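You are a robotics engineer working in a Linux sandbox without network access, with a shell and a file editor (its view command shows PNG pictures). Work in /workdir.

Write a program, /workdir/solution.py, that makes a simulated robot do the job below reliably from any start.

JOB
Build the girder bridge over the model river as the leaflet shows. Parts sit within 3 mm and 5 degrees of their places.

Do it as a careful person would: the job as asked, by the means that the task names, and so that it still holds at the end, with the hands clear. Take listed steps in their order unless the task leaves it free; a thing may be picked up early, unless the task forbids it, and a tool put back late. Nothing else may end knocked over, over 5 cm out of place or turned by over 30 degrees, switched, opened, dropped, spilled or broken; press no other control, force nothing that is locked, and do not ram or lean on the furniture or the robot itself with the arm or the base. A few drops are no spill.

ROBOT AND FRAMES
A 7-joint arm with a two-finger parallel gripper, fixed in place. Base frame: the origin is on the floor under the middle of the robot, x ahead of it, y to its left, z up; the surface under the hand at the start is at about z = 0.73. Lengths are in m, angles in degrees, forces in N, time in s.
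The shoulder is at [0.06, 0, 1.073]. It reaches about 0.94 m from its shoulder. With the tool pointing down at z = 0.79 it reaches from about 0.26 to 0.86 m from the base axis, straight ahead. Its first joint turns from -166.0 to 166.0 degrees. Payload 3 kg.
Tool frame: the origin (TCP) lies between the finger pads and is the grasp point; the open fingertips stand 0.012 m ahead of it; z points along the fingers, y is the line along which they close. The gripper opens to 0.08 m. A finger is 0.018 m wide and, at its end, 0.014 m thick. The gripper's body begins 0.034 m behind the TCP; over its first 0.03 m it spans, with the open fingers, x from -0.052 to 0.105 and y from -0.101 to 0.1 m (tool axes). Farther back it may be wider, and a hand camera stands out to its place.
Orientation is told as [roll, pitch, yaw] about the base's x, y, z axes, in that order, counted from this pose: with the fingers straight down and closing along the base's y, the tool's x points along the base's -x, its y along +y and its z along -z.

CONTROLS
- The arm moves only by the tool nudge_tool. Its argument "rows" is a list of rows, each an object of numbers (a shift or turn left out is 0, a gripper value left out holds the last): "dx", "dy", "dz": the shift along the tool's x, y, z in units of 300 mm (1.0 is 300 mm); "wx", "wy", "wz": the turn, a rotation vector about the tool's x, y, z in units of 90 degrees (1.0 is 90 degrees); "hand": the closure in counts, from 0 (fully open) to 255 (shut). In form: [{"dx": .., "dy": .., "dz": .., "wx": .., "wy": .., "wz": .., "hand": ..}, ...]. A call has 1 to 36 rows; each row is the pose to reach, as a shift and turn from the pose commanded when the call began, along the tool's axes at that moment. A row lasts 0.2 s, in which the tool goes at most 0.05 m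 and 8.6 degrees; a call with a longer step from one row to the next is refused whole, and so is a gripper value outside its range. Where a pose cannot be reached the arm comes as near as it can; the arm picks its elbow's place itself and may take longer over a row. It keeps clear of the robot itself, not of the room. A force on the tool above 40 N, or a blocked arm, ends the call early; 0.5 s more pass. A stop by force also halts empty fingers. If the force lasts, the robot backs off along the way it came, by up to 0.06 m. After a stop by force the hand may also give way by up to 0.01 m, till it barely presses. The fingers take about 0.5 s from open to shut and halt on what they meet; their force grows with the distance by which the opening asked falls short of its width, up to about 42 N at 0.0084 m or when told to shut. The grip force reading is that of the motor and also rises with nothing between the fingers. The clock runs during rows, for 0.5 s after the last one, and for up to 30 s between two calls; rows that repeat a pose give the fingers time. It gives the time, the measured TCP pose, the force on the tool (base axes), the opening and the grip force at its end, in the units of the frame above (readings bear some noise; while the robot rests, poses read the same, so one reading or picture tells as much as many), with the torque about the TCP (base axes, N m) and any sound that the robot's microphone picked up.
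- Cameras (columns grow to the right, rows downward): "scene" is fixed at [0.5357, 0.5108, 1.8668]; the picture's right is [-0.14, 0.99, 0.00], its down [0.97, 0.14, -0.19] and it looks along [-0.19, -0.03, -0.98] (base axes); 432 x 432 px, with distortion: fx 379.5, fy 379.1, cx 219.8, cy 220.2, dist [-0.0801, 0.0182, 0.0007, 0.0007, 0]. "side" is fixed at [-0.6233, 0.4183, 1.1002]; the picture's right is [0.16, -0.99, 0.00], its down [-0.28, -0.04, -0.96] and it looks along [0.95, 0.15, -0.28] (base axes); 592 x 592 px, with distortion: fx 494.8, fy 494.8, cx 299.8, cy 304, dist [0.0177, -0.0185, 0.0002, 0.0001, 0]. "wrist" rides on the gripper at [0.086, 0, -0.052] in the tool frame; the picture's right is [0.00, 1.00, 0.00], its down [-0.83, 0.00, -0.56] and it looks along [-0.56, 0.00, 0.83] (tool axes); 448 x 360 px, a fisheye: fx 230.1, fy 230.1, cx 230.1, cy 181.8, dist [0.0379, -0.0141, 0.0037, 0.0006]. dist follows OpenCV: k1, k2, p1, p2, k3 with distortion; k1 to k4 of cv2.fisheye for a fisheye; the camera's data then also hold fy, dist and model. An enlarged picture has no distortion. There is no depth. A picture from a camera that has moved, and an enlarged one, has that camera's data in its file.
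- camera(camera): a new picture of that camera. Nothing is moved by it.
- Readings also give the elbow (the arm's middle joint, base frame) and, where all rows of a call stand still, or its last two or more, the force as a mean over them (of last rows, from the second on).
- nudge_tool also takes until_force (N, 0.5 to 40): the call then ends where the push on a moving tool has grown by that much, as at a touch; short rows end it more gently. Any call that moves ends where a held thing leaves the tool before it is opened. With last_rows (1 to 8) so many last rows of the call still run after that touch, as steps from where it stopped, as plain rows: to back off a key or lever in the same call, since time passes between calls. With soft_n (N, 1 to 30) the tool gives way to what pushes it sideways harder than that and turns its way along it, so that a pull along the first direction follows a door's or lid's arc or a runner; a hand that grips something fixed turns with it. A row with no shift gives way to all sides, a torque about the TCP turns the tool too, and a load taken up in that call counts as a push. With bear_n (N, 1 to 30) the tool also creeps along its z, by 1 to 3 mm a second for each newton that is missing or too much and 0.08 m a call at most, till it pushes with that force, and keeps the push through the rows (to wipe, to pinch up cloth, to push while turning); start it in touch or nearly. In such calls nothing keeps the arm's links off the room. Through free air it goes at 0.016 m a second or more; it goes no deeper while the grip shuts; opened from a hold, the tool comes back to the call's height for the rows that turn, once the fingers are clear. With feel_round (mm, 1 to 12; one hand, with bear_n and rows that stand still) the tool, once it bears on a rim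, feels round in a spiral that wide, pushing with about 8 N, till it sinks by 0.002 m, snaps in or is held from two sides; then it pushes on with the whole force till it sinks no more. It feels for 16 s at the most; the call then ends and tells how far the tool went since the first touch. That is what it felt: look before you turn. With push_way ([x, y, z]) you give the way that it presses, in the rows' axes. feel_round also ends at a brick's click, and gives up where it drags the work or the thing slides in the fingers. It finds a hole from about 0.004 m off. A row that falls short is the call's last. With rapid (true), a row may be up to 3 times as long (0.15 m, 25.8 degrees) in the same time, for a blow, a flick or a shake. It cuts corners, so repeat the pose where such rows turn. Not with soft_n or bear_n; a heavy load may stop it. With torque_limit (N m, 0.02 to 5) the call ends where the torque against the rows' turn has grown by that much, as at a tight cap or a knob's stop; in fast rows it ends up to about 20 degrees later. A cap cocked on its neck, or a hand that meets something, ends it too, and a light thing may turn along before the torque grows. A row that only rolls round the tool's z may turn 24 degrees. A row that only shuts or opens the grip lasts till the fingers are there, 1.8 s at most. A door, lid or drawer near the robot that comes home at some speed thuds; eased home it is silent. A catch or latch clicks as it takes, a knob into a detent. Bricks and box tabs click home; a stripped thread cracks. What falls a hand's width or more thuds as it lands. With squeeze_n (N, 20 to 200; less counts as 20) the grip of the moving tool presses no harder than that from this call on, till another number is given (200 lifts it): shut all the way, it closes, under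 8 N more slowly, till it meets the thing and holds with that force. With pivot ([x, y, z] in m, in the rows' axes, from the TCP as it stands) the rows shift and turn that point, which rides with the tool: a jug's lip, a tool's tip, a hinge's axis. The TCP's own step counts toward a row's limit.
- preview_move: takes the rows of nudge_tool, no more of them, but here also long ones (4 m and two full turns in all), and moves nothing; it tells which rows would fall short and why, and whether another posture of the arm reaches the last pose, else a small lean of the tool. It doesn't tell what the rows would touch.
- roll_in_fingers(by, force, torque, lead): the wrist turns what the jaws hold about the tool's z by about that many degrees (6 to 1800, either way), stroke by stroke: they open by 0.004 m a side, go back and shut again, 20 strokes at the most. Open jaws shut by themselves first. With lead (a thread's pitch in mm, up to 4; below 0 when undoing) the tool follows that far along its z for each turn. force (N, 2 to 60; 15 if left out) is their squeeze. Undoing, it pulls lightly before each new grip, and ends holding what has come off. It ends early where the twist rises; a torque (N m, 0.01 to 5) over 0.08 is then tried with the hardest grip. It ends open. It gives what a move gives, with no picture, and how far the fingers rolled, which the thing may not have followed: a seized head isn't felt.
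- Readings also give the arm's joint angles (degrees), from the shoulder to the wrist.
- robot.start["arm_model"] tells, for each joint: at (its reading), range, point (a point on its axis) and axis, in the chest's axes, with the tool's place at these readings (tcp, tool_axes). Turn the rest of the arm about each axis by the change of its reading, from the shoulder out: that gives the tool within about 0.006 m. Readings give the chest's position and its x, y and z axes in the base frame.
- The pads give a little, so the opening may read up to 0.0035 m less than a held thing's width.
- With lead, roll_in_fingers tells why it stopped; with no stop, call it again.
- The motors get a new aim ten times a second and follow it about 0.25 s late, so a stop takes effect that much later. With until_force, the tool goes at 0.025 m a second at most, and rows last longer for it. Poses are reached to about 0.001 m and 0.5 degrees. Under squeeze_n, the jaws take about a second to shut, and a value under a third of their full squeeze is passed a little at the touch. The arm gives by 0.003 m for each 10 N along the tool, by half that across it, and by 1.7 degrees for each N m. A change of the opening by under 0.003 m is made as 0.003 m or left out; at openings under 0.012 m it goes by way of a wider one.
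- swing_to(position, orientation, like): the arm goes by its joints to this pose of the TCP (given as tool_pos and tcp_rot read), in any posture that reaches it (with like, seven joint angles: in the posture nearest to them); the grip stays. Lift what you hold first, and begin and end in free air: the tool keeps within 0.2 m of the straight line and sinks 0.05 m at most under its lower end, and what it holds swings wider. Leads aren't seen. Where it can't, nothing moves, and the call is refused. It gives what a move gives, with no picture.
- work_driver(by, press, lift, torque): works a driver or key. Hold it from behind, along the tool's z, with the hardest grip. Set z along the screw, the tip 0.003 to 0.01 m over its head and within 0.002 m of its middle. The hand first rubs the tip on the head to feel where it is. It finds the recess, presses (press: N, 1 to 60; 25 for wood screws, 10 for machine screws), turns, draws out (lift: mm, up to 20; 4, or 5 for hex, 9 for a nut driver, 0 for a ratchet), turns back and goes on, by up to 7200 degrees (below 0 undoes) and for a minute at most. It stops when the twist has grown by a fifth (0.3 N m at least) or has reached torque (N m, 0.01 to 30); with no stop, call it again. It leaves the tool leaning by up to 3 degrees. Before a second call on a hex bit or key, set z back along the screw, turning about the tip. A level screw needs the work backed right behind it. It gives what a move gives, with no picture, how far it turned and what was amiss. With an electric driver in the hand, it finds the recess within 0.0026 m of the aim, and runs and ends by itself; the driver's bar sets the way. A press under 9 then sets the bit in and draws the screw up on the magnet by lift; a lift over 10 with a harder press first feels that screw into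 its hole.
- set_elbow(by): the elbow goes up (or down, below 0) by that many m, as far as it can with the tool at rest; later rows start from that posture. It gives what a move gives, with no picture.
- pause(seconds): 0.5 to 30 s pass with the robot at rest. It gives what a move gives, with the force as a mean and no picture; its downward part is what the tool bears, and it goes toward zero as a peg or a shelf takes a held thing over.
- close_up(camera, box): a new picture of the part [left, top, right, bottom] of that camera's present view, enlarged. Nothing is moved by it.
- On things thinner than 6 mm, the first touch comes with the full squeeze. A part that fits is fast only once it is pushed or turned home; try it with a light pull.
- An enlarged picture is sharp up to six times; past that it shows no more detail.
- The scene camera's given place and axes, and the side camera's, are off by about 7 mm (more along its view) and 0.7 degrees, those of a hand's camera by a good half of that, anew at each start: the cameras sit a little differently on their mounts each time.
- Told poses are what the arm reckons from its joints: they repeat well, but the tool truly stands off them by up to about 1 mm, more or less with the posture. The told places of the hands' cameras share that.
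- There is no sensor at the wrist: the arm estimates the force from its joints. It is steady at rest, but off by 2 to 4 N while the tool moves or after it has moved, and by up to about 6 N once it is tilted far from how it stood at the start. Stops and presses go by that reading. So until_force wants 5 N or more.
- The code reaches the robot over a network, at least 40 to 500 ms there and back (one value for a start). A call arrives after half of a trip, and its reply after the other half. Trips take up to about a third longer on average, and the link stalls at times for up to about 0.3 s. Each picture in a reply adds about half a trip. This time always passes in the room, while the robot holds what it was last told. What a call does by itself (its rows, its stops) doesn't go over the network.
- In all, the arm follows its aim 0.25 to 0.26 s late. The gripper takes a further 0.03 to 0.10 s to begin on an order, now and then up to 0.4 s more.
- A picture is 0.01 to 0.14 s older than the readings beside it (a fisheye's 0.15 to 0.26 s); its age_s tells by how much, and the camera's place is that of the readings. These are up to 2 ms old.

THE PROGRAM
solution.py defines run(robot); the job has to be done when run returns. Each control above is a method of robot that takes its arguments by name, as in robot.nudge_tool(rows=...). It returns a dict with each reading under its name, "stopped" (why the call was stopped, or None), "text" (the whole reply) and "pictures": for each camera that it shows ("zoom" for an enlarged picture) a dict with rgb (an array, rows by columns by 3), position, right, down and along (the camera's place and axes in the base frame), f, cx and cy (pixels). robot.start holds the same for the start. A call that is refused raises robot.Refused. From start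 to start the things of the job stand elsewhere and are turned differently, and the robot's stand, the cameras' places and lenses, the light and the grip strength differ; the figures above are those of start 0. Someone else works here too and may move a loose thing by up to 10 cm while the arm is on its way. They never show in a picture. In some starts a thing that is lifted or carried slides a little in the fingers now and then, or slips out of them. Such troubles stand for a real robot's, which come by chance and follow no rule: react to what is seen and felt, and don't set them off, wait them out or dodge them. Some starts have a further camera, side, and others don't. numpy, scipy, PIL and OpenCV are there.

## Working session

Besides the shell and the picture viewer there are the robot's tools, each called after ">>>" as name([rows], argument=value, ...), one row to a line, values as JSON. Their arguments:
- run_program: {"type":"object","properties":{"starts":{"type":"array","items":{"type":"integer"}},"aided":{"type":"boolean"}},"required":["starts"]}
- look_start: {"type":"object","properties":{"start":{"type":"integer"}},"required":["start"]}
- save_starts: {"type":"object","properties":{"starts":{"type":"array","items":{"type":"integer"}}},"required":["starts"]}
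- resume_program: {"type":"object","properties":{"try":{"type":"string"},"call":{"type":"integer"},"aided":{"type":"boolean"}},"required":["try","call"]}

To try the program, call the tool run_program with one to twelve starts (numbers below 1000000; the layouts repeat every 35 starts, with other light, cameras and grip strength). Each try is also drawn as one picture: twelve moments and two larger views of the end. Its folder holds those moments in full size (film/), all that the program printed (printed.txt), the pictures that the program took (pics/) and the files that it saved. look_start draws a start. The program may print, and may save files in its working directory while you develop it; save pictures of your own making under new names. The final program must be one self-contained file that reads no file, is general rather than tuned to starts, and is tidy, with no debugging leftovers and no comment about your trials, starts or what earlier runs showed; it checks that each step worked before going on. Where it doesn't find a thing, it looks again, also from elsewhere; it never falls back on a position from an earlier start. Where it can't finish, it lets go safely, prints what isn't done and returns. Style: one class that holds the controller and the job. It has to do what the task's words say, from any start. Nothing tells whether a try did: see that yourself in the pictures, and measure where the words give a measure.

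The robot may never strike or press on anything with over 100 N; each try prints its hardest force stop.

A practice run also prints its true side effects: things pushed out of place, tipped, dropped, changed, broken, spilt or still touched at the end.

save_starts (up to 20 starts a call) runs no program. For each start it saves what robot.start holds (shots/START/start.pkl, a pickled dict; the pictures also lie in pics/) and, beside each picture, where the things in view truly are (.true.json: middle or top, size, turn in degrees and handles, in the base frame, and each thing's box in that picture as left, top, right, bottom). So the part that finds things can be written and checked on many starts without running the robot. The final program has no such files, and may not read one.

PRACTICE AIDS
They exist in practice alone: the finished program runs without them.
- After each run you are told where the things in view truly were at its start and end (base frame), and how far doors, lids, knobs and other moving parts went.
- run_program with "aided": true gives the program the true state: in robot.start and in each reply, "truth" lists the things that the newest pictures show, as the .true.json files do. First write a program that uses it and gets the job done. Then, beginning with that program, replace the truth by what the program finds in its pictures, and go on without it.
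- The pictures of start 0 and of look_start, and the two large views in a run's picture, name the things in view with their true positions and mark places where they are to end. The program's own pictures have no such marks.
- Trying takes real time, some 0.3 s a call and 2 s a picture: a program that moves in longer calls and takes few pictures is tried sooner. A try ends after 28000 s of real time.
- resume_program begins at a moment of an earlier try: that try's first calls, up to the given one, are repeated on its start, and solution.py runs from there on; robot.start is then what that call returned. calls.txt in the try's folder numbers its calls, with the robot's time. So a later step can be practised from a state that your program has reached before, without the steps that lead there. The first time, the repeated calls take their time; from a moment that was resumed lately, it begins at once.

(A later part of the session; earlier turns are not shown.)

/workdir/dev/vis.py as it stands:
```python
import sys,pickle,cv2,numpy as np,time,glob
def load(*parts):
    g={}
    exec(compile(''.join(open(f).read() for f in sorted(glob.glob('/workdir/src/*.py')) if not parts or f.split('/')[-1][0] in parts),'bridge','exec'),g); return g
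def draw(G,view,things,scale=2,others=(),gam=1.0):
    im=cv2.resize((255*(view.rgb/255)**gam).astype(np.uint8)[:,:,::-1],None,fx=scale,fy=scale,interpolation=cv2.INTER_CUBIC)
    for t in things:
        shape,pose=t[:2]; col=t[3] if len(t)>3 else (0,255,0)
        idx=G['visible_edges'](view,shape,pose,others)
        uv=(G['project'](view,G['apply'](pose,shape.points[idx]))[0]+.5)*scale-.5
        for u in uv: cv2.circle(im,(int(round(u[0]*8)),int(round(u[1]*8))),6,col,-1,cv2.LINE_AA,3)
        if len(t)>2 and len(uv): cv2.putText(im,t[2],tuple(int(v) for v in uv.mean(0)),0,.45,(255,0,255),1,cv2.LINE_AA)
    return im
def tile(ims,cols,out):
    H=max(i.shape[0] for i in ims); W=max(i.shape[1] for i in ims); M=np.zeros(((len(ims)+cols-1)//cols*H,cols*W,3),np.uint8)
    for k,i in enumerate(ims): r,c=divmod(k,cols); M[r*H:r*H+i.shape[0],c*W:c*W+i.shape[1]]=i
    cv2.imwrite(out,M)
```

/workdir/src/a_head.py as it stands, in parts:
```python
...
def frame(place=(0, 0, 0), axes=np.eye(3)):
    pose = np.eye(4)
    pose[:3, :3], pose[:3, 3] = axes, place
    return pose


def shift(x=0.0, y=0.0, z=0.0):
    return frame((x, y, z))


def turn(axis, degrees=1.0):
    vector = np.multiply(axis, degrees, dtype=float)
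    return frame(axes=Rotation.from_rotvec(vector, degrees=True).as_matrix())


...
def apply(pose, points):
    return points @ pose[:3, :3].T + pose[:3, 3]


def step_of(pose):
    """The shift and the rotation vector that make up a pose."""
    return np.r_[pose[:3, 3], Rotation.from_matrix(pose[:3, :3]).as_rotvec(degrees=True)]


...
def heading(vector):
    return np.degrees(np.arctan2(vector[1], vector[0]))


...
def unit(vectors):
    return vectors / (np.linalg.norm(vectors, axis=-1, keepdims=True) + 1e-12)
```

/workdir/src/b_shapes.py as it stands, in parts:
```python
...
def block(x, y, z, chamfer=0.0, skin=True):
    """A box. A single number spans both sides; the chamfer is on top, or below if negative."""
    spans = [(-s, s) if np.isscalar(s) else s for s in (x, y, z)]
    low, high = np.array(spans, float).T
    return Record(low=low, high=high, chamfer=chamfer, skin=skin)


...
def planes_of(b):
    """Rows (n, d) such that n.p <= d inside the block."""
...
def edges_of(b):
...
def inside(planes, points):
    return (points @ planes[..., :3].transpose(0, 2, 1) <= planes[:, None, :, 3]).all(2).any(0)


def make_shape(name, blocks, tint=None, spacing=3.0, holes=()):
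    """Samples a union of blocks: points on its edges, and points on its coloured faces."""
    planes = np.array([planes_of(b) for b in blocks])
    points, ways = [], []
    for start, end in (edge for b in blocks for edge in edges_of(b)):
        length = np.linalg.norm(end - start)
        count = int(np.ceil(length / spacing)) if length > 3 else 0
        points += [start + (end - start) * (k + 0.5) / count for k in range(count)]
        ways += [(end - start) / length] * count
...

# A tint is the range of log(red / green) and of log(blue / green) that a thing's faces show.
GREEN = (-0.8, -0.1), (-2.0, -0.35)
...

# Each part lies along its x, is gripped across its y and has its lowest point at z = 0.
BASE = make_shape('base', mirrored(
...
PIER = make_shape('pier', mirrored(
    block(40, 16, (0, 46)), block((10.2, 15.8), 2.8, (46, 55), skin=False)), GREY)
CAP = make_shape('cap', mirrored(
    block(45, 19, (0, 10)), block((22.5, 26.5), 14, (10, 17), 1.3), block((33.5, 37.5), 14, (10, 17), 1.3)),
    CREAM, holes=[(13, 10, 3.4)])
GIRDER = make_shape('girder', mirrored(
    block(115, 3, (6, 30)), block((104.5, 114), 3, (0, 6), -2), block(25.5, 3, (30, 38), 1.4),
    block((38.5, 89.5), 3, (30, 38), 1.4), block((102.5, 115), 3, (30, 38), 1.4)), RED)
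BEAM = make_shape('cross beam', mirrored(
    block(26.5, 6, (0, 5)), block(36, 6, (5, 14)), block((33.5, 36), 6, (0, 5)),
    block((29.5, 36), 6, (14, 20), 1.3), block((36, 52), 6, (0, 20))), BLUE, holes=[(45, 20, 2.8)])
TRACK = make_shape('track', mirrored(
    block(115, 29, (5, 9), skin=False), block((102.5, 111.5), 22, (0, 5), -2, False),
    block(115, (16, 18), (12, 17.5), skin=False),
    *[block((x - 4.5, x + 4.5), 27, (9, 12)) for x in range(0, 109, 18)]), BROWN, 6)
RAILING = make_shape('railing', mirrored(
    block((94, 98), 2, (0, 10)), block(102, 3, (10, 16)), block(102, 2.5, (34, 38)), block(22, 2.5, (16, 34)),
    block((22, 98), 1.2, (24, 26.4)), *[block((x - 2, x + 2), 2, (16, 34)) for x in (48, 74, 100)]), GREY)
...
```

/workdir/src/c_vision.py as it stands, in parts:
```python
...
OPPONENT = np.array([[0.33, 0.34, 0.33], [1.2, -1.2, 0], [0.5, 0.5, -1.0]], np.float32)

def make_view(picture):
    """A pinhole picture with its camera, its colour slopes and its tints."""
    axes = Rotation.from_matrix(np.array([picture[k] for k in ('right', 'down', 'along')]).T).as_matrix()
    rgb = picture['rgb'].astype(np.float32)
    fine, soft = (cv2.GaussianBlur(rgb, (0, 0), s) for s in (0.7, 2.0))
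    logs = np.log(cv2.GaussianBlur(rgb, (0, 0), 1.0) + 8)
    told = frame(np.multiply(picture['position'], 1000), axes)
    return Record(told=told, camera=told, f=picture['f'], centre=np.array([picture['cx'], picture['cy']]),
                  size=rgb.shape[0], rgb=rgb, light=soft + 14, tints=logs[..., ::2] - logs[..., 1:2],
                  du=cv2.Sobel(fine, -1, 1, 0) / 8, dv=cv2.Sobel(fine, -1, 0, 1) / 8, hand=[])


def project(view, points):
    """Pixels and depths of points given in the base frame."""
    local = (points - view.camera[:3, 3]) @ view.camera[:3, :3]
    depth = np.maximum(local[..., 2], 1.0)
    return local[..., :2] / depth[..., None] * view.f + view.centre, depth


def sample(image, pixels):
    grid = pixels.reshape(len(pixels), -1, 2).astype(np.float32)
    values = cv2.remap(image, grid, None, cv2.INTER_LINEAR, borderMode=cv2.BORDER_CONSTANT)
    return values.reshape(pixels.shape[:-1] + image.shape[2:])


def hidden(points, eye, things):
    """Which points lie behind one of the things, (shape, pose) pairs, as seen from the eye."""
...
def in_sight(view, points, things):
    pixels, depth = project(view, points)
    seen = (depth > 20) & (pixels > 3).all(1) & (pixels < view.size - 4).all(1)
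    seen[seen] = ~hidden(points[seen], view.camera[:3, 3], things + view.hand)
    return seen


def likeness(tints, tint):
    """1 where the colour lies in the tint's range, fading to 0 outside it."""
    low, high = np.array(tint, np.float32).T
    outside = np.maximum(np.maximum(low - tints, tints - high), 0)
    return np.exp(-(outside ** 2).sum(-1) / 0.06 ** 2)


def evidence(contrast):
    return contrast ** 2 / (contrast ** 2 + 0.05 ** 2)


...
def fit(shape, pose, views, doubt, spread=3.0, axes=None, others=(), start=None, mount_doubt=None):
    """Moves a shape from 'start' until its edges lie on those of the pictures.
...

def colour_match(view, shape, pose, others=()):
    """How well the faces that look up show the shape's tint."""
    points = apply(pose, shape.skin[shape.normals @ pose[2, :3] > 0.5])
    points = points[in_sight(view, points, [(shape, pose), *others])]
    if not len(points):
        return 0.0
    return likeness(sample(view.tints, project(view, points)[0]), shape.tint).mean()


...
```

View /workdir/tmp/a.png

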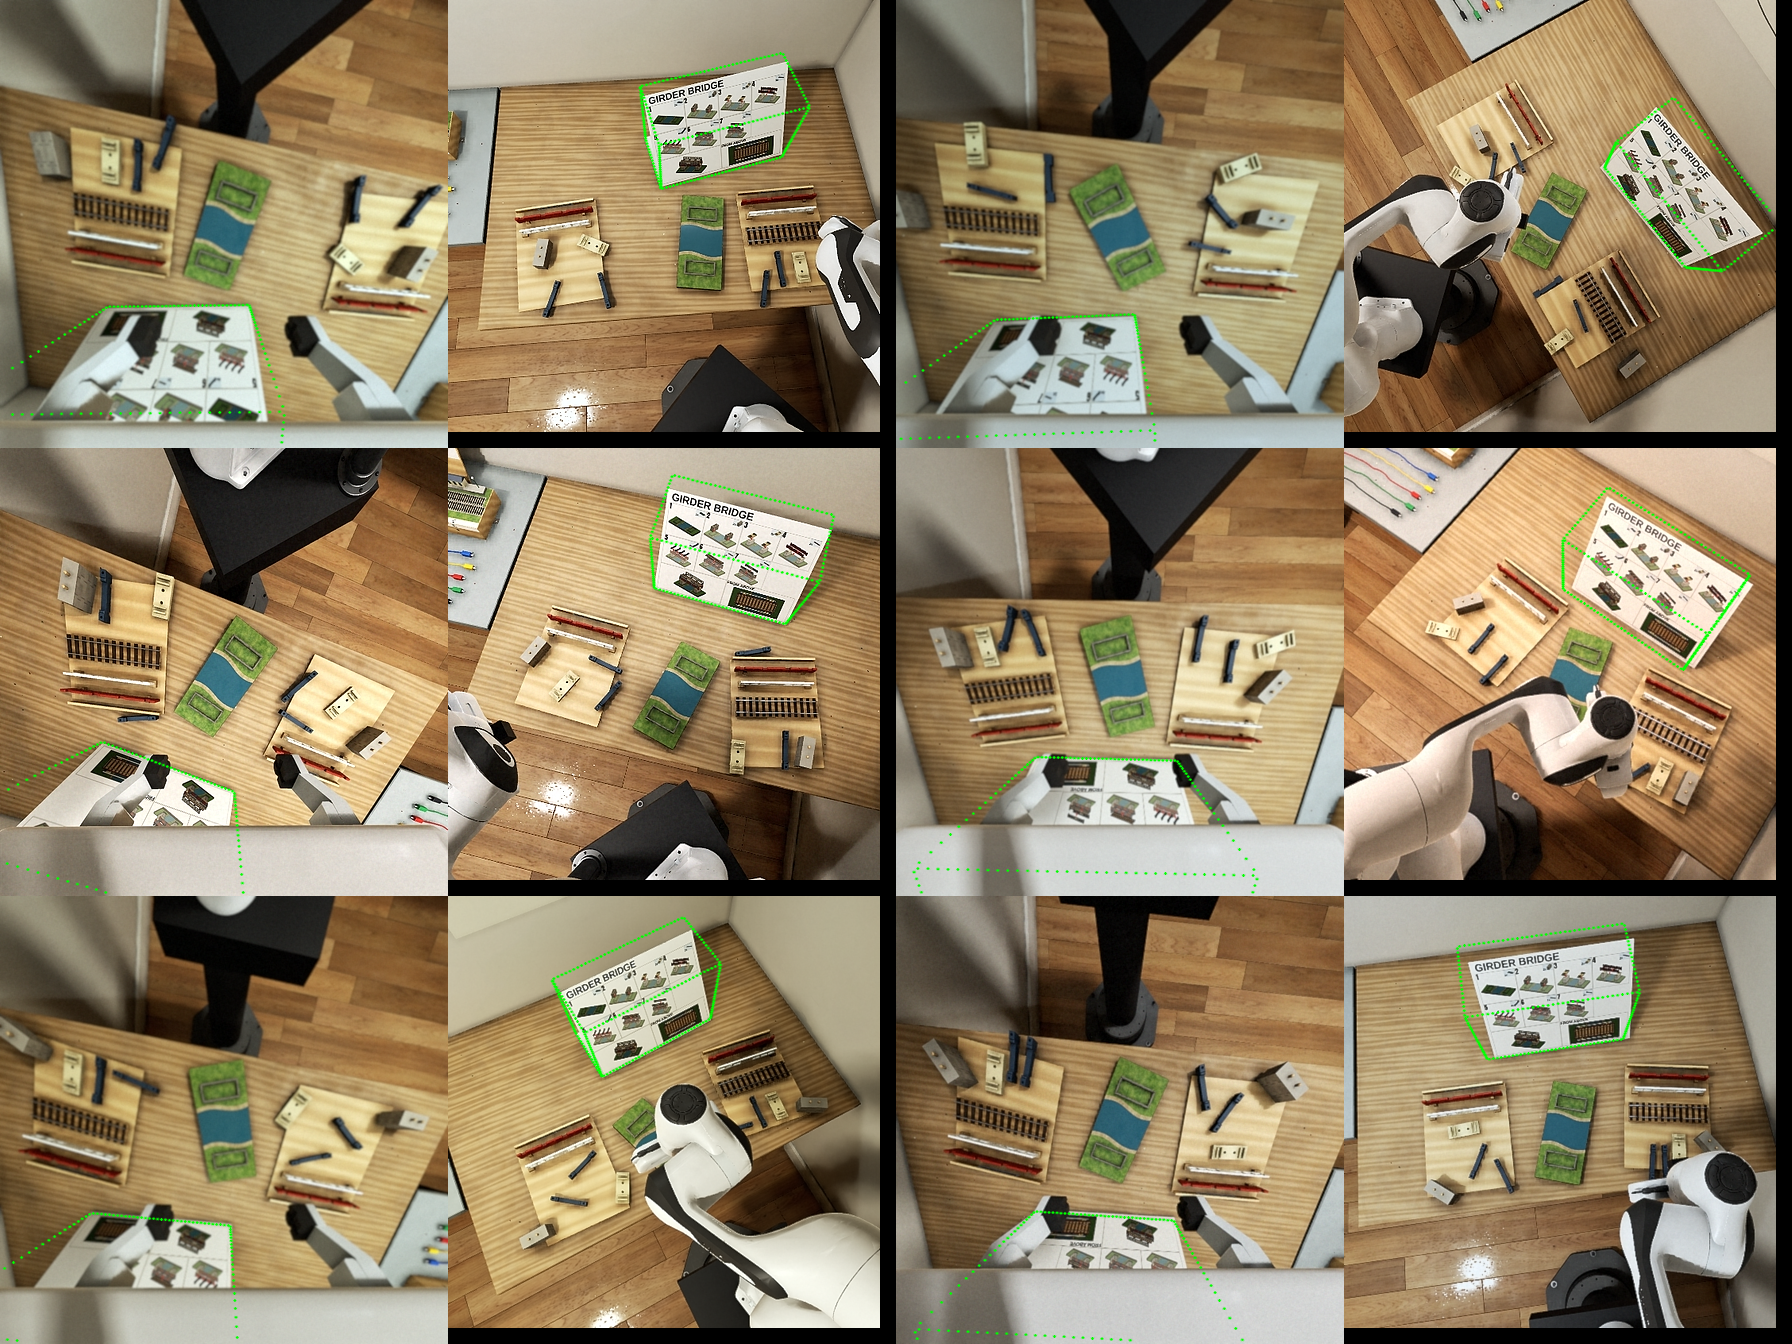

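```bash
cd /workdir; python - <<'E'
s=open('src/b_shapes.py').read()
a=s.index("def make_shape"); b=s.index("# A tint is")
s=s[:a]+'''def make_solid(blocks):
    """A union of blocks, as far as it hides other things or stands in the way."""
    lows, highs = np.array([b.low for b in blocks]), np.array([b.high for b in blocks])
    low, high = lows.min(0), highs.max(0)
    return Record(lows=lows, highs=highs, low=low, high=high, middle=(low + high) / 2,
                  corners=np.array(list(product(*zip(low, high)))),
                  planes=np.array([planes_of(b) for b in blocks]))


def edge_points(blocks, planes, spacing, holes):
    """Points on the creases of a union of blocks and on the rims of its holes, with their directions."""
    points, ways = [], []
    for start, end in (edge for b in blocks for edge in edges_of(b)):
        length = np.linalg.norm(end - start)
        count = int(np.ceil(length / spacing)) if length > 3 else 0
        points += [start + (end - start) * (k + 0.5) / count for k in range(count)]
        ways += [(end - start) / length] * count
    points, first = np.unique(np.round(points, 3), axis=0, return_index=True)
    ways = np.array(ways)[first]
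    across = unit(np.cross(ways, (0.3, 0.5, 0.7)))
    filled = sum(inside(planes, points + 0.2 * (np.cos(a) * across + np.sin(a) * np.cross(ways, across)))
                 for a in np.arange(24) * np.pi / 12)
    crease = (abs(filled - 12) > 1) & (filled < 23)
    points, ways = list(points[crease]), list(ways[crease])
    for (x, z, radius), side, angle in product(holes, (1, -1), np.arange(12) * np.pi / 6):
        points.append((side * x + radius * np.cos(angle), radius * np.sin(angle), z))
        ways.append((-np.sin(angle), np.cos(angle), 0))
    return np.array(points), np.array(ways)


def skin_points(blocks, planes, spacing):
    """Points on the bare faces of the blocks that carry the thing's colour, with their normals."""
    points, normals = [], []
    for b, axis, side in product([b for b in blocks if b.skin], range(3), (0, 1)):
        counts = np.ceil((b.high - b.low) / spacing).astype(int)
        for share in product(*[[side] if k == axis else (np.arange(n) + 0.5) / n for k, n in enumerate(counts)]):
            points.append(b.low + (b.high - b.low) * share)
            normals.append(np.eye(3)[axis] * (2 * side - 1))
    points, normals = np.array(points), np.array(normals)
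    bare = ~inside(planes, points + 0.2 * normals)
    return points[bare], normals[bare]


def make_shape(name, blocks, tint, spacing=3.0, holes=()):
    """A solid that can also be recognised: by its edges and by its tint."""
    shape = make_solid(blocks)
    shape.name, shape.tint = name, tint
    shape.points, shape.ways = edge_points(blocks, shape.planes, spacing, holes)
    shape.skin, shape.normals = skin_points(blocks, shape.planes, 4 * spacing)
    return shape


'''+'''# A tint holds the ranges of log(red / green), log(blue / green) and log(green), less those of wood.
GREEN = (-1.0, -0.25), (-1.5, 0.0), (-1.5, 1.5)
RED = (0.4, 2.0), (-0.2, 0.4), (-2.0, 0.5)
BLUE = (-0.6, -0.26), (0.36, 0.9), (-1.8, 0.2)
GREY = (-0.28, -0.11), (0.18, 0.45), (-0.6, 2.0)
CREAM = (-0.2, -0.09), (0.0, 0.2), (-0.4, 2.0)
WOOD = (-0.08, 0.15), (-0.25, 0.12), (-1.0, 1.0)
DARK = (-0.1, 0.3), (-0.1, 0.35), (-3.0, -0.6)

'''+s[s.index("# Each part lies along"):]
s=s.replace("BROWN, 6)","DARK, 6)")
s=s.rstrip()+'''
LEAFLET = make_shape('leaflet', [block(210, (0, 297), (-2, 0))], GREY, 12)
LEAFLET_LEAN = turn(X, 63)
WALL = make_solid([block(2000, (0, 500), (0, 2000))])
TABLE_TOP = make_solid([block(2000, 2000, (-500, 0))])


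'''
open('src/b_shapes.py','w').write(s)

s=open('src/c_vision.py').read()
a=s.index("def make_view"); b=s.index("def project")
s=s[:a]+'''def make_view(picture, mount=np.eye(4)):
    """A pinhole picture with its camera (corrected by 'mount'), its colour slopes and its tints."""
    axes = Rotation.from_matrix(np.array([picture[k] for k in ('right', 'down', 'along')]).T).as_matrix()
    told = frame(np.multiply(picture['position'], 1000), axes)
    rgb = picture['rgb'].astype(np.float32)
    fine, soft = (cv2.GaussianBlur(rgb, (0, 0), sigma) for sigma in (0.7, 2.0))
    red, green, blue = np.log(fine + 8).transpose(2, 0, 1)
    tints = np.dstack([red - green, blue - green, green])
    wood = tints[(red - green > 0.05) & (red - green < 0.5) & (blue - green < -0.22)]
    tints -= np.median(wood, axis=0) if len(wood) > 2000 else (0.18, -0.36, 4.8)
    return Record(told=told, camera=told @ mount, f=picture['f'], centre=np.array([picture['cx'], picture['cy']]),
                  size=len(rgb), light=soft + 14, tints=tints, hand=[], maps={},
                  du=cv2.Sobel(fine, -1, 1, 0) / 8, dv=cv2.Sobel(fine, -1, 0, 1) / 8)


'''+s[b:]
s=s.replace("/ 0.06 ** 2)","/ 0.05 ** 2)")
s=s[:s.index("def colour_match")]+'''def top_and_ring(shape, pose):
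    """Points on the coloured faces that look up, and points in a ring just around them."""
    top = shape.skin[shape.normals @ pose[2, :3] > 0.4]
    up = np.abs(pose[2, :3]).argmax()
    shares = np.array([s for s in product(np.linspace(-1, 1, 5), repeat=3) if s[up] == 0 and max(np.abs(s)) == 1])
    ring = shape.middle + shares * (shape.high - shape.middle + 6)
    ring[:, up] = top[:, up].mean() if len(top) else 0
    return apply(pose, top), apply(pose, ring)


def colour_match(view, shape, pose, others=()):
    """How well the shape's tint shows on it and not around it."""
    means = []
    for points in top_and_ring(shape, pose):
        points = points[in_sight(view, points, [(shape, pose), *others])]
        means.append(likeness(sample(view.tints, project(view, points)[0]), shape.tint).mean() if len(points) else 0)
    return means[0] - 0.6 * means[1]


def resting(shape, up, height):
    """The pose in which a shape lies on a level top with its axis 'up' upward, its middle over the origin."""
    axis = np.cross(up, Z)
    tipped = turn(axis, 90) if axis.any() else turn(X, 0 if up[2] > 0 else 180)
    corners = apply(tipped, shape.corners)
    return shift(*-corners.mean(0)[:2], height - corners[:, 2].min()) @ tipped


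def plan_maps(view, grid, level):
    """The picture laid out on a level grid: edge evidence in eight directions, and the tints."""
    key = (level, grid.shape, *grid[0, 0], *grid[1, 1])
    if key not in view.maps:
        fine = cv2.resize(grid, None, fx=2, fy=2)
        pixels = project(view, np.dstack([fine, np.full(fine.shape[:2], level)]))[0].astype(np.float32)
        du, dv = (sample(slope / view.light @ OPPONENT.T, pixels) for slope in (view.du, view.dv))
        uu, uv, vv = ((a * b).sum(2) for a, b in ((du, du), (du, dv), (dv, dv)))
        east, north = (np.gradient(pixels, axis=k) for k in (1, 0))
        edges = []
        for angle in np.arange(8, dtype=np.float32) * np.pi / 8:
            u, v = unit(np.cos(angle) * east + np.sin(angle) * north).transpose(2, 0, 1)
            along = u * u * uu + 2 * u * v * uv + v * v * vv
            contrast = np.maximum(np.sqrt(abs(uu + vv - along)) - np.sqrt(abs(along)), 0)
            edges.append(cv2.GaussianBlur(cv2.dilate(evidence(contrast), None), (0, 0), 1.0)[::2, ::2].copy())
        view.maps[key] = edges, sample(view.tints, pixels[::2, ::2])
    return view.maps[key]


def sweep(view, shape, rest, centre, reach, cell, count):
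    """Tries a resting shape at every place and heading around a centre; gives the likeliest poses."""
    points, ways = apply(rest, shape.points), shape.ways @ rest[:3, :3].T
    seen = ~hidden(points, np.array([0, 0, TABLE + 500]), [(shape, rest)]) & (abs(ways[:, 2]) < 0.1)
    choose = np.random.default_rng(0).permutation
    index = choose(np.flatnonzero(seen))[:80]
    top, ring = top_and_ring(shape, rest)
    top = choose(top)[:24]
    points, angles = np.vstack([points[index], top, ring]), heading(ways[index].T)
    weights = np.r_[[1 / len(index)] * len(index), [0.8 / max(len(top), 1)] * len(top), [-0.4 / len(ring)] * len(ring)]
    levels = np.round(points[:, 2] / (5 * cell)) * 5 * cell
    radius = np.linalg.norm(points[:, :2], axis=1).max()
    margin, size = 50 * int(np.ceil(radius / cell / 50 + 0.02)), 2 * int(reach / cell) + 1
    line = (np.arange(size + 2 * margin) - size // 2 - margin) * float(cell)
    grid = np.stack(np.meshgrid(centre[0] + line, centre[1] + line), axis=2)
    layers = {}
    for level in set(levels):
        edges, tints = plan_maps(view, grid, level)
        layers[level] = edges + [likeness(tints, shape.tint)]
    best, best_yaw = np.zeros((2, size, size), np.float32)
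    for yaw in np.arange(0, 180 if abs(rest[2, 2]) > 0.99 and not shape.middle[1] else 360, 140 * cell / radius / 1.2):
        cells = np.round(apply(turn(Z, yaw), points)[:, :2] / cell).astype(int) + margin
        kinds = np.r_[np.round((angles + yaw) / 22.5).astype(int) % 8, [8] * (len(top) + len(ring))]
        total = np.zeros((size, size), np.float32)
        for (i, j), level, kind, weight in zip(cells, levels, kinds, weights):
            cv2.scaleAdd(layers[level][kind][j:j + size, i:i + size], weight, total, total)
        best_yaw[total > best] = yaw
        np.maximum(best, total, out=best)
    poses = []
    for _ in range(count):
        j, i = np.unravel_index(best.argmax(), best.shape)
        if best[j, i] > 0.6:
            poses.append(shift(*grid[j + margin, i + margin]) @ turn(Z, best_yaw[j, i]) @ rest)
        cv2.circle(best, (int(i), int(j)), 5, 0, -1)
    return poses


def detect(view, shape, rests, centre, reach, cell=2.5, count=4, doubt=(10, 10, 4, 5, 5, 10), others=()):
    """Fits of the shape in a picture, each with a score, the best first."""
    found = []
    for pose in (p for rest in rests for p in sweep(view, shape, rest, centre, reach, cell, count)):
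        result = max((fit(shape, pose, [view], doubt, k * cell, others=others) for k in (0.6, 1.6)),
                     key=lambda r: r.match)
        result.score = result.match * colour_match(view, shape, result.pose, others)
        found.append(result)
    return sorted(found, key=lambda r: -r.score)


def find_wall(view, board, side):
    """Where a wall meets the table beside a board (side: +1 or -1 along its x), or None."""
    best, wall = 0.6, None
    distances, along = np.arange(130, 600, 2.0), np.arange(-250, 151, 20.0)
    points = np.stack(np.broadcast_arrays(along[None] * -side, distances[:, None], 0.0), axis=2).reshape(-1, 3)
    for angle in range(-20, 21):
        axes = board @ turn(Z, angle - 90 * side)
        spots = apply(axes, points)
        seen = in_sight(view, spots, []).reshape(len(distances), -1)
        tints = sample(view.tints, project(view, spots)[0][None])[0]
        grey = ((tints[:, 0] < -0.06) & (tints[:, 1] > 0.12)).reshape(seen.shape) & seen
        for k in range(5, len(distances) - 40):
            beyond = grey[k:k + 40].sum() / (seen[k:k + 40].sum() + 30)
            step = (grey[k:k + 4].sum() - grey[k - 4:k].sum()) / (seen[k:k + 4].sum() + 5)
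            if beyond > 0.8 and step > best:
                best, wall = step, axes @ shift(0, distances[k] - 1, 0)
    return wall


'''
open('src/c_vision.py','w').write(s)
s=open('dev/vis.py').read()
s=s.replace("(view.rgb/255)","(view.rgb/255.)").replace("exec(compile(''.join(open(f).read() for f in sorted(glob.glob('/workdir/src/*.py')) if not parts or f.split('/')[-1][0] in parts),'bridge','exec'),g); return g","""exec(compile(''.join(open(f).read() for f in sorted(glob.glob('/workdir/src/*.py')) if not parts or f.split('/')[-1][0] in parts),'bridge','exec'),g)
    mv=g['make_view']
    def make_view(pic,*a): v=mv(pic,*a); v.rgb=pic['rgb']; return v
    g['make_view']=make_view; np.set_printoptions(suppress=True,linewidth=200,precision=2); return g""")
open('dev/vis.py','w').write(s)
E
cat > tmp/v4.py <<'E'
import sys; sys.path.insert(0,'dev')
from vis import *; from truth import truth
G=load(); globals().update({k:v for k,v in G.items() if not k.startswith('__')})
NAME={'base':'river base','pier':'stone pier','cap':'pier cap','girder':'plate girder','cross beam':'cross beam','track':'track deck','railing':'bridge railing','board':'board'}
out=[]
for st in [int(a) for a in sys.argv[1:]]:
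    S=pickle.load(open(f'runs/008_start{st}/shots.pkl','rb'))
    for i in (3,5):
        v=make_view(S[i]['pic']); c=v.camera[:3,3]+v.camera[:3,2]*(740-v.camera[2,3])/v.camera[2,2]; tr=[t for s in S for t in s['truth']]
        s=f'{st} {i} '; t0=time.time(); acc=[]
        for sh in (TRACK,GIRDER,BEAM,CAP,RAILING,PIER):
            rests=[resting(sh,u,TABLE+6) for u in ([Z,Y] if sh in (PIER,BEAM) else [Z])]
            L=detect(v,sh,rests,c,300); s+=f'  {sh.name[:3]}:'
            for f in L:
                m=apply(f.pose,sh.middle); f.d=min([np.linalg.norm((np.array(t['centre'])*1000-m)[:2]) for t in tr if t['name'].endswith(NAME[sh.name])]+[999])
                if any(np.linalg.norm((m-a)[:2])<r for a,r in acc) : continue
                if f.score>.15: s+=f" {'*' if f.d<12 else '!'}{f.score:.2f}"+('y' if abs(f.pose[2,2])<.5 else '')
                if f.score>.3: acc+=[(apply(f.pose,sh.middle+X*k*sh.high[0]),max(sh.high[1],14)) for k in np.linspace(-.9,.9,11)]
        print(s,f'{time.time()-t0:.1f}s',flush=True)
E
python tmp/v4.py 35 37 38 43 47 48 > tmp/o1 & python tmp/v4.py 49 51 56 57 61 66 > tmp/o2; wait; cat tmp/o1 tmp/o2
```

```text
Traceback (most recent call last):
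  File "/workdir/tmp/v4.py", line 12, in <module>
    rests=[resting(sh,u,TABLE+6) for u in ([Z,Y] if sh in (PIER,BEAM) else [Z])]
                                                    ^^^^^^^^^^^^^^^^^
ValueError: operands could not be broadcast together with shapes (3,3) (18,3) 
Traceback (most recent call last):
  File "/workdir/tmp/v4.py", line 12, in <module>
    rests=[resting(sh,u,TABLE+6) for u in ([Z,Y] if sh in (PIER,BEAM) else [Z])]
                                                    ^^^^^^^^^^^^^^^^^
ValueError: operands could not be broadcast together with shapes (3,3) (18,3) 
```

```bash
cd /workdir; sed -i "s/if sh in (PIER,BEAM)/if sh is PIER or sh is BEAM/" tmp/v4.py; export OMP_NUM_THREADS=1 OPENBLAS_NUM_THREADS=1; python tmp/v4.py 35 37 38 43 47 48 > tmp/o1 & python tmp/v4.py 49 51 56 57 61 66 > tmp/o2; wait; cat tmp/o1 tmp/o2
```

```text
35 3   tra:  gir: *0.57  cro: *0.66 *0.61  cap: *0.38  rai: !0.22 *0.22 *0.20 !0.15  pie: *0.54 !0.24y !0.15 2.5s
35 5   tra: *0.64  gir: *0.62  cro: *0.70 *0.60  cap: *0.48  rai: *0.40  pie: *0.64y !0.28y !0.23 2.5s
37 3   tra: !0.21 !0.16 !0.15  gir: *0.59  cro: *0.77 *0.77  cap: *0.44  rai: *0.34  pie: *0.69 2.3s
37 5   tra: *0.75  gir: *0.69  cro: *0.75 *0.75  cap: *0.68  rai: *0.47  pie: *0.55 2.4s
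38 3   tra: !0.19  gir: *0.62  cro: *0.70 *0.64  cap: *0.43  rai: !0.19 *0.16  pie: *0.70 2.4s
38 5   tra: *0.66  gir: *0.63  cro: *0.71 *0.62y  cap: *0.46  rai: *0.42  pie: *0.53 !0.18 2.4s
43 3   tra:  gir: *0.70  cro: *0.80 *0.68  cap: *0.45  rai: *0.41  pie: *0.74 2.5s
43 5   tra: *0.80  gir: *0.70  cro: *0.81 *0.67  cap: *0.67 !0.17  rai: *0.53  pie: *0.71 2.5s
47 3   tra: !0.15  gir: *0.64  cro: *0.73 *0.63  cap: *0.38  rai: *0.40  pie: *0.61 !0.29y !0.27y !0.18 !0.17 2.4s
47 5   tra: *0.71  gir: *0.61  cro: *0.75 *0.73  cap: *0.48  rai: *0.47  pie: *0.60 !0.27y !0.21 2.6s
48 3   tra: !0.16  gir: *0.62  cro: *0.70 *0.65  cap: *0.59  rai: *0.40  pie: *0.59 2.4s
48 5   tra: *0.61  gir: *0.62  cro: *0.69 *0.65  cap: *0.58  rai: *0.49  pie: *0.62 !0.34y !0.30 2.4s
49 3   tra: !0.27 !0.18 !0.17  gir: *0.68  cro: *0.79 *0.76  cap: *0.56 !0.16  rai: *0.39  pie: *0.71 2.4s
49 5   tra: *0.72  gir: *0.66  cro: *0.77 *0.75  cap: *0.61  rai: *0.58  pie: *0.68 !0.42y !0.23 !0.16y 2.4s
51 3   tra:  gir: *0.65  cro: *0.74 *0.73  cap: *0.53  rai: *0.38  pie: *0.64 !0.19y 2.4s
51 5   tra: *0.74  gir: *0.68  cro: *0.77 *0.75  cap: *0.62  rai: *0.52  pie: *0.60 !0.28 !0.26 !0.25y !0.24 2.5s
56 3   tra:  gir: *0.69  cro: *0.76 *0.76  cap: *0.34  rai: *0.25 !0.18 !0.16  pie: *0.72 !0.29y !0.17 2.4s
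56 5   tra: *0.80  gir: *0.71  cro: *0.80 *0.80  cap: *0.66  rai: *0.52  pie: *0.61y !0.31y 2.4s
57 3   tra: !0.19  gir: *0.61  cro: *0.69 *0.65  cap: *0.46  rai: *0.33  pie: *0.64 2.5s
57 5   tra: *0.71  gir: *0.68  cro: *0.78 *0.74  cap: *0.61  rai: *0.54  pie: *0.61 !0.26 !0.17y !0.17 2.5s
61 3   tra:  gir: *0.59  cro: *0.69 *0.65  cap: *0.48  rai: *0.39  pie: *0.66 !0.49y !0.23 2.4s
61 5   tra: *0.76  gir: *0.64  cro: *0.76 *0.75  cap: *0.57  rai: *0.54  pie: *0.69 2.5s
66 3   tra: !0.16 !0.15 !0.15  gir: *0.64  cro: *0.62 *0.55y  cap: *0.46  rai: *0.33  pie: *0.74 !0.35y !0.25 2.4s
66 5   tra: *0.67  gir: *0.60  cro: *0.68 *0.67  cap: *0.53  rai: *0.47  pie: *0.59 !0.24y !0.23 !0.16 2.4s
```

```bash
cd /workdir; python - <<'E'
import pickle,numpy as np
np.set_printoptions(suppress=True,linewidth=200,precision=4)
for i in range(0,35,3):
    s=pickle.load(open(f'shots/{i}/start.pkl','rb')); w=s['pictures']['wrist']; c=s['pictures']['scene']
    print(i,w['rgb'].shape,w['f'],w['cx'],w['cy'],c['rgb'].shape,c['f'],c['position'],s['chest position'],np.array(w['position'])-s['tool_pos'])
print(s['arm_model'])
E
grep -n "close_up" runs/006_start1/calls.txt | head -3; grep -n -i "preview" runs/00*/printed.txt | head -5; cat runs/004_start1/printed.txt | cut -c1-600 | head -30
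```

```text
0 (360, 448, 3) 230.1 230.1 181.8 (432, 432, 3) 379.5 [0.5357 0.5108 1.8668] [0.0001, -0.0, 1.073] [-0.0859 -0.0007  0.0524]
3 (360, 448, 3) 230.1 230.1 181.8 (432, 432, 3) 373.3 [0.5031 0.6114 1.8569] [0.0, 0.0002, 1.0732] [-0.0869 -0.0005  0.0526]
6 (360, 448, 3) 230.1 230.1 181.8 (432, 432, 3) 366.5 [0.187  0.2758 1.8394] [-0.0, -0.0001, 1.0729] [-0.0861  0.0005  0.0526]
9 (360, 448, 3) 230.1 230.1 181.8 (432, 432, 3) 375.2 [0.2874 0.1232 1.7736] [-0.0001, -0.0001, 1.0729] [-0.0863 -0.0004  0.0525]
12 (360, 448, 3) 230.1 230.1 181.8 (432, 432, 3) 415.4 [0.204  0.2707 1.8043] [0.0001, 0.0, 1.0731] [-0.0861 -0.0004  0.0523]
15 (360, 448, 3) 230.1 230.1 181.8 (432, 432, 3) 383.3 [0.1319 0.2782 1.8234] [-0.0002, 0.0, 1.0731] [-0.0858 -0.0003  0.0521]
18 (360, 448, 3) 230.1 230.1 181.8 (432, 432, 3) 361.9 [0.2439 0.3012 1.8366] [-0.0, 0.0001, 1.073] [-0.0864  0.0006  0.0521]
21 (360, 448, 3) 230.1 230.1 181.8 (432, 432, 3) 387.6 [-0.0308  0.3793  1.816 ] [0.0001, -0.0001, 1.0731] [-0.0867  0.0003  0.0525]
24 (360, 448, 3) 230.1 230.1 181.8 (432, 432, 3) 371.8 [0.5546 0.5218 1.8516] [-0.0003, 0.0002, 1.073] [-0.0868 -0.0003  0.0522]
27 (360, 448, 3) 230.1 230.1 181.8 (432, 432, 3) 504.8 [ 0.2655 -0.0398  2.124 ] [-0.0001, 0.0001, 1.073] [-0.0865 -0.0004  0.0522]
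30 (360, 448, 3) 230.1 230.1 181.8 (432, 432, 3) 407.9 [0.349  0.57   1.8029] [-0.0, 0.0, 1.073] [-0.0859  0.0003  0.0523]
33 (360, 448, 3) 230.1 230.1 181.8 (432, 432, 3) 389.8 [0.2132 0.0214 1.7865] [0.0001, 0.0, 1.073] [-0.0852 -0.0002  0.0513]
{'at': [66.73, -27.26, 23.97, 147.76, 12.62, 58.12, 81.52], 'range': [[-164.0, 164.0], [-99.0, 99.0], [-164.0, 164.0], [6.0, 174.0], [-164.0, 164.0], [-33.0, 179.0], [-209.0, 119.0]], 'point': [[0.06, 0.0, 0.0], [0.06, 0.0, 0.0], [0.0028, -0.133, 0.2809], [-0.0015, -0.0582, 0.3154], [0.035, 0.309, 0.1808], [0.035, 0.309, 0.1808], [0.048, 0.396, 0.0737]], 'axis': [[0.0, 0.0, 1.0], [-0.9186, 0.3951, 0.0], [-0.181, -0.4208, 0.8889], [-0.9821, 0.0294, -0.186], [0.1252, 0.8396, -0.5286], [-0.9891, 0.1472, -0.0006], [0.0005, -0.0007, -1.0]], 'slides': [False, False, False, False, False, False, False], 'tcp': [0.048, 0.3959, -0.0263], 'tool_axes': [[-1.0, -0.0002, -0.0005], [-0.0002, 1.0, -0.0007], [0.0005, -0.0007, -1.0]]}
2:2 2.1 s close_up
3:3 2.2 s close_up
5:5 5.8 s close_up
/workdir/runs/004_start1 True
<class 'list'> [{'name': 'river base', 'centre': [0.442, 0.447, 0.742], 'size': [0.29, 0.13, 0.024], 'yaw': -138.0, 'tilt': 0, 'foot_top_z': [0.73, 0.754]}, {'name': 'stone pier', 'centre': [0.218, 0.664, 0.765], 'size': [0.032, 0.08, 0.055], 'yaw': 135.0, 'tilt': 0, 'foot_top_z': [0.738, 0.793]}, {'name': 'pier cap', 'centre': [0.141, 0.592, 0.746], 'size': [0.038, 0.09, 0.017], 'yaw': -46.0, 'tilt': 0, 'foot_top_z': [0.738, 0.755]}, {'name': 'plate girder', 'centre': [0.315, 0.72, 0.757], 'size': [0.23, 0.006, 0.038], 'yaw': -46.0, 'tilt': 0, 'foot_top_z': [0.738, 0.776]}, {'name': 'cross be
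t: 1.2
tool_pos: [0.1137, 0.4646, 0.9884]
tcp_rot: [0.1, 0.2, 20.1]
wrist_force: [0.9, 1.7, 0.4]
torque: [-0.3, 0.18, 0.07]
width: 0.0801
finger_force: 0.0
joint angles: [56.3, -8.0, 26.9, 140.1, 5.3, 47.1, 59.4]
elbow: [0.045, 0.0449, 1.3961]
joints allow a turn about the tool's z of: [60.0, -270.0]
chest position: [-0.0001, -0.0, 1.0729]
chest axes: [[1.0, 0.0, 0.0], [0.0, 1.0, -0.0001], [0.0, 0.0001, 1.0]] [] 1.756861686706543 ['stopped', 'text', 't', 'tool_pos', 'tcp_rot', 'wrist_force', 'torque', 'width', 'finger_force', 'joint angles', 'elbow', "joints allow a turn about the tool's z of", 'chest position', 'chest axes', 'truth', 'pictures']
[0.39173885 0.39673885 0.924784  ] t: 3.5
tool_pos: [0.3919, 0.397, 0.9243]
tcp_rot: [0.1, 0.2, 45.0]
wrist_force: [2.4, 2.2, -0.6]
torque: [-0.26, 0.39, 0.09]
width: 0.0801
finger_force: 0.0
joint angles: [39.4, 7.5, 10.6, 133.2, -1.9, 39.6, 6.4]
elbow: [0.1439, 0.0889, 1.3759]
joints allow a turn about the tool's z of: [110.0, -220.0]
chest position: [0.0, -0.0, 1.0729]
chest axes: [[1.0, -0.0001, 0.0], [0.0001, 1.0, 0.0], [0.0, 0.0, 1.0]] 3.639281988143921
cam 1.2758264541625977
zoom 0.9503788948059082 1.47 times; it has an f, cx and cy of its own {'position': array([0.3315, 0.3358, 0.9771]), 'right': array([-7.067e-01,  7.076e-01,  5.000e-04]), 'down': array([0.5863, 0.5852, 0.5603]), 'along': array([ 0.3962,  0.3962, -0.8283]), 'f': 338.6, 'cx': 235.0, 'cy': 227.7, 'age_s': 0.169} (448, 448, 3)
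0.94 times; it has an f, cx and cy of its own {'position': array([0.3314, 0.3358, 0.9771]), 'right': array([-7.064e-01,  7.078e-01,  4.000e-04]), 'down': array([0.5864, 0.5849, 0.5603]), 'along': array([ 0.3964,  0.396 , -0.8283]), 'f': 217.0, 'cx': 465.1, 'cy': -17.5, 'age_s': 0.186} (448, 448, 3)
1.82 times; it has an f, cx and cy of its own {'position': array([0.3314, 0.3358, 0.9771]), 'right': array([-7.063e-01,  7.080e-01,  4.000e-04]), 'down': array([0.5866, 0.5848, 0.5603]), 'along': array([ 0.3964,  0.3959, -0.8283]), 'f': 418.7, 'cx': 224.0, 'cy': 13.3, 'age_s': 0.183} (448, 448, 3)
```

```bash
cd /workdir; cat > tmp/c2.py <<'E'
import sys; sys.path.insert(0,'dev')
from vis import *
G=load(); globals().update({k:v for k,v in G.items() if not k.startswith('__')})
for r in ('005_start1','008_start38','008_start56'):
    S=pickle.load(open(f'runs/{r}/shots.pkl','rb'))
    for s in S[1::4 if len(S)>10 else 2]:
        if 'model' in s['pic']: continue
        v=make_view(s['pic']); T=frame(s['p']*1000,s['R']); W=s['p']*1000-210*s['R'][:,2]; n=np.cross(Z,unit((W-SHOULDER)*[1,1,0])); W=W-88*unit(np.cross(s['R'][:,2],n))
        q4=s['q'][3]; print(r,step_of(inv(T)@v.told),np.array(s['q']),np.linalg.norm(W-SHOULDER).round(),np.sqrt(326.6**2+392.8**2+2*326.6*392.8*np.cos(np.radians(q4-26.8))).round())
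E
python tmp/c2.py
```

```text
005_start1 [ 86.13   0.39 -52.32 -26.79 -26.9   87.07] [ 44.5  30.4  16.4 118.7  31.5  43.   52.8] 495.0 502.0
005_start1 [ 85.86   0.21 -51.96 -26.76 -26.81  87.03] [101.5  30.3 -22.7 121.  -22.3  37.4 118.6] 488.0 492.0
005_start1 [ 87.05  -0.46 -52.43 -26.81 -26.71  87.12] [ 72.   47.6  23.5  88.  -37.9  76.4 -23.2] 615.0 620.0
005_start1 [ 86.76  -0.26 -52.7  -26.75 -26.79  87.15] [ 29.2  43.2  42.  110.9  -7.2  27.1 -68. ] 535.0 536.0
005_start1 [ 86.31  -0.16 -52.61 -26.79 -26.84  87.14] [45.2 41.   3.9 78.6  0.8 90.3  6.7] 650.0 648.0
005_start1 [ 85.82  -0.41 -52.31 -26.77 -26.83  87.02] [ 70.5  17.4 -23.9 151.8 -30.6  -9.   37.8] 326.0 337.0
005_start1 [ 86.03   0.03 -52.08 -26.67 -26.85  87.14] [ 23.7  86.5   7.4   6.  -13.2 106.  -18.4] 709.0 708.0
005_start1 [ 86.5    0.42 -52.24 -26.73 -26.82  87.14] [ 23.5  86.4  19.2   6.1 -25.2 106.6 -13.6] 709.0 708.0
008_start38 [ 86.95  -0.46 -52.33 -26.89 -26.71  87.17] [49.7 33.3  1.4 71.5 -0.6 97.4  0.4] 668.0 666.0
008_start38 [ 86.96  -0.43 -52.24 -26.87 -26.76  87.12] [ 75.   46.5  14.2  50.4  -8.7 105.9   3.6] 706.0 704.0
008_start38 [ 86.38  -0.4  -52.35 -26.78 -26.74  87.02] [ 27.7  35.7 -14.   68.6   7.   98.7  -4. ] 674.0 672.0
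008_start56 [ 86.23   0.49 -52.53 -26.79 -26.66  87.03] [ 45.5  47.7  21.5  49.6 -13.6 106.8   5.8] 707.0 705.0
008_start56 [ 86.11  -0.15 -52.36 -26.77 -26.65  87.04] [ 71.1  49.   29.1  49.4 -18.7 107.5   7.7] 706.0 706.0
008_start56 [ 86.25   0.35 -52.41 -26.7  -26.73  87.04] [20.9 29.3  8.8 78.1 -3.5 94.9  2.2] 651.0 649.0
```

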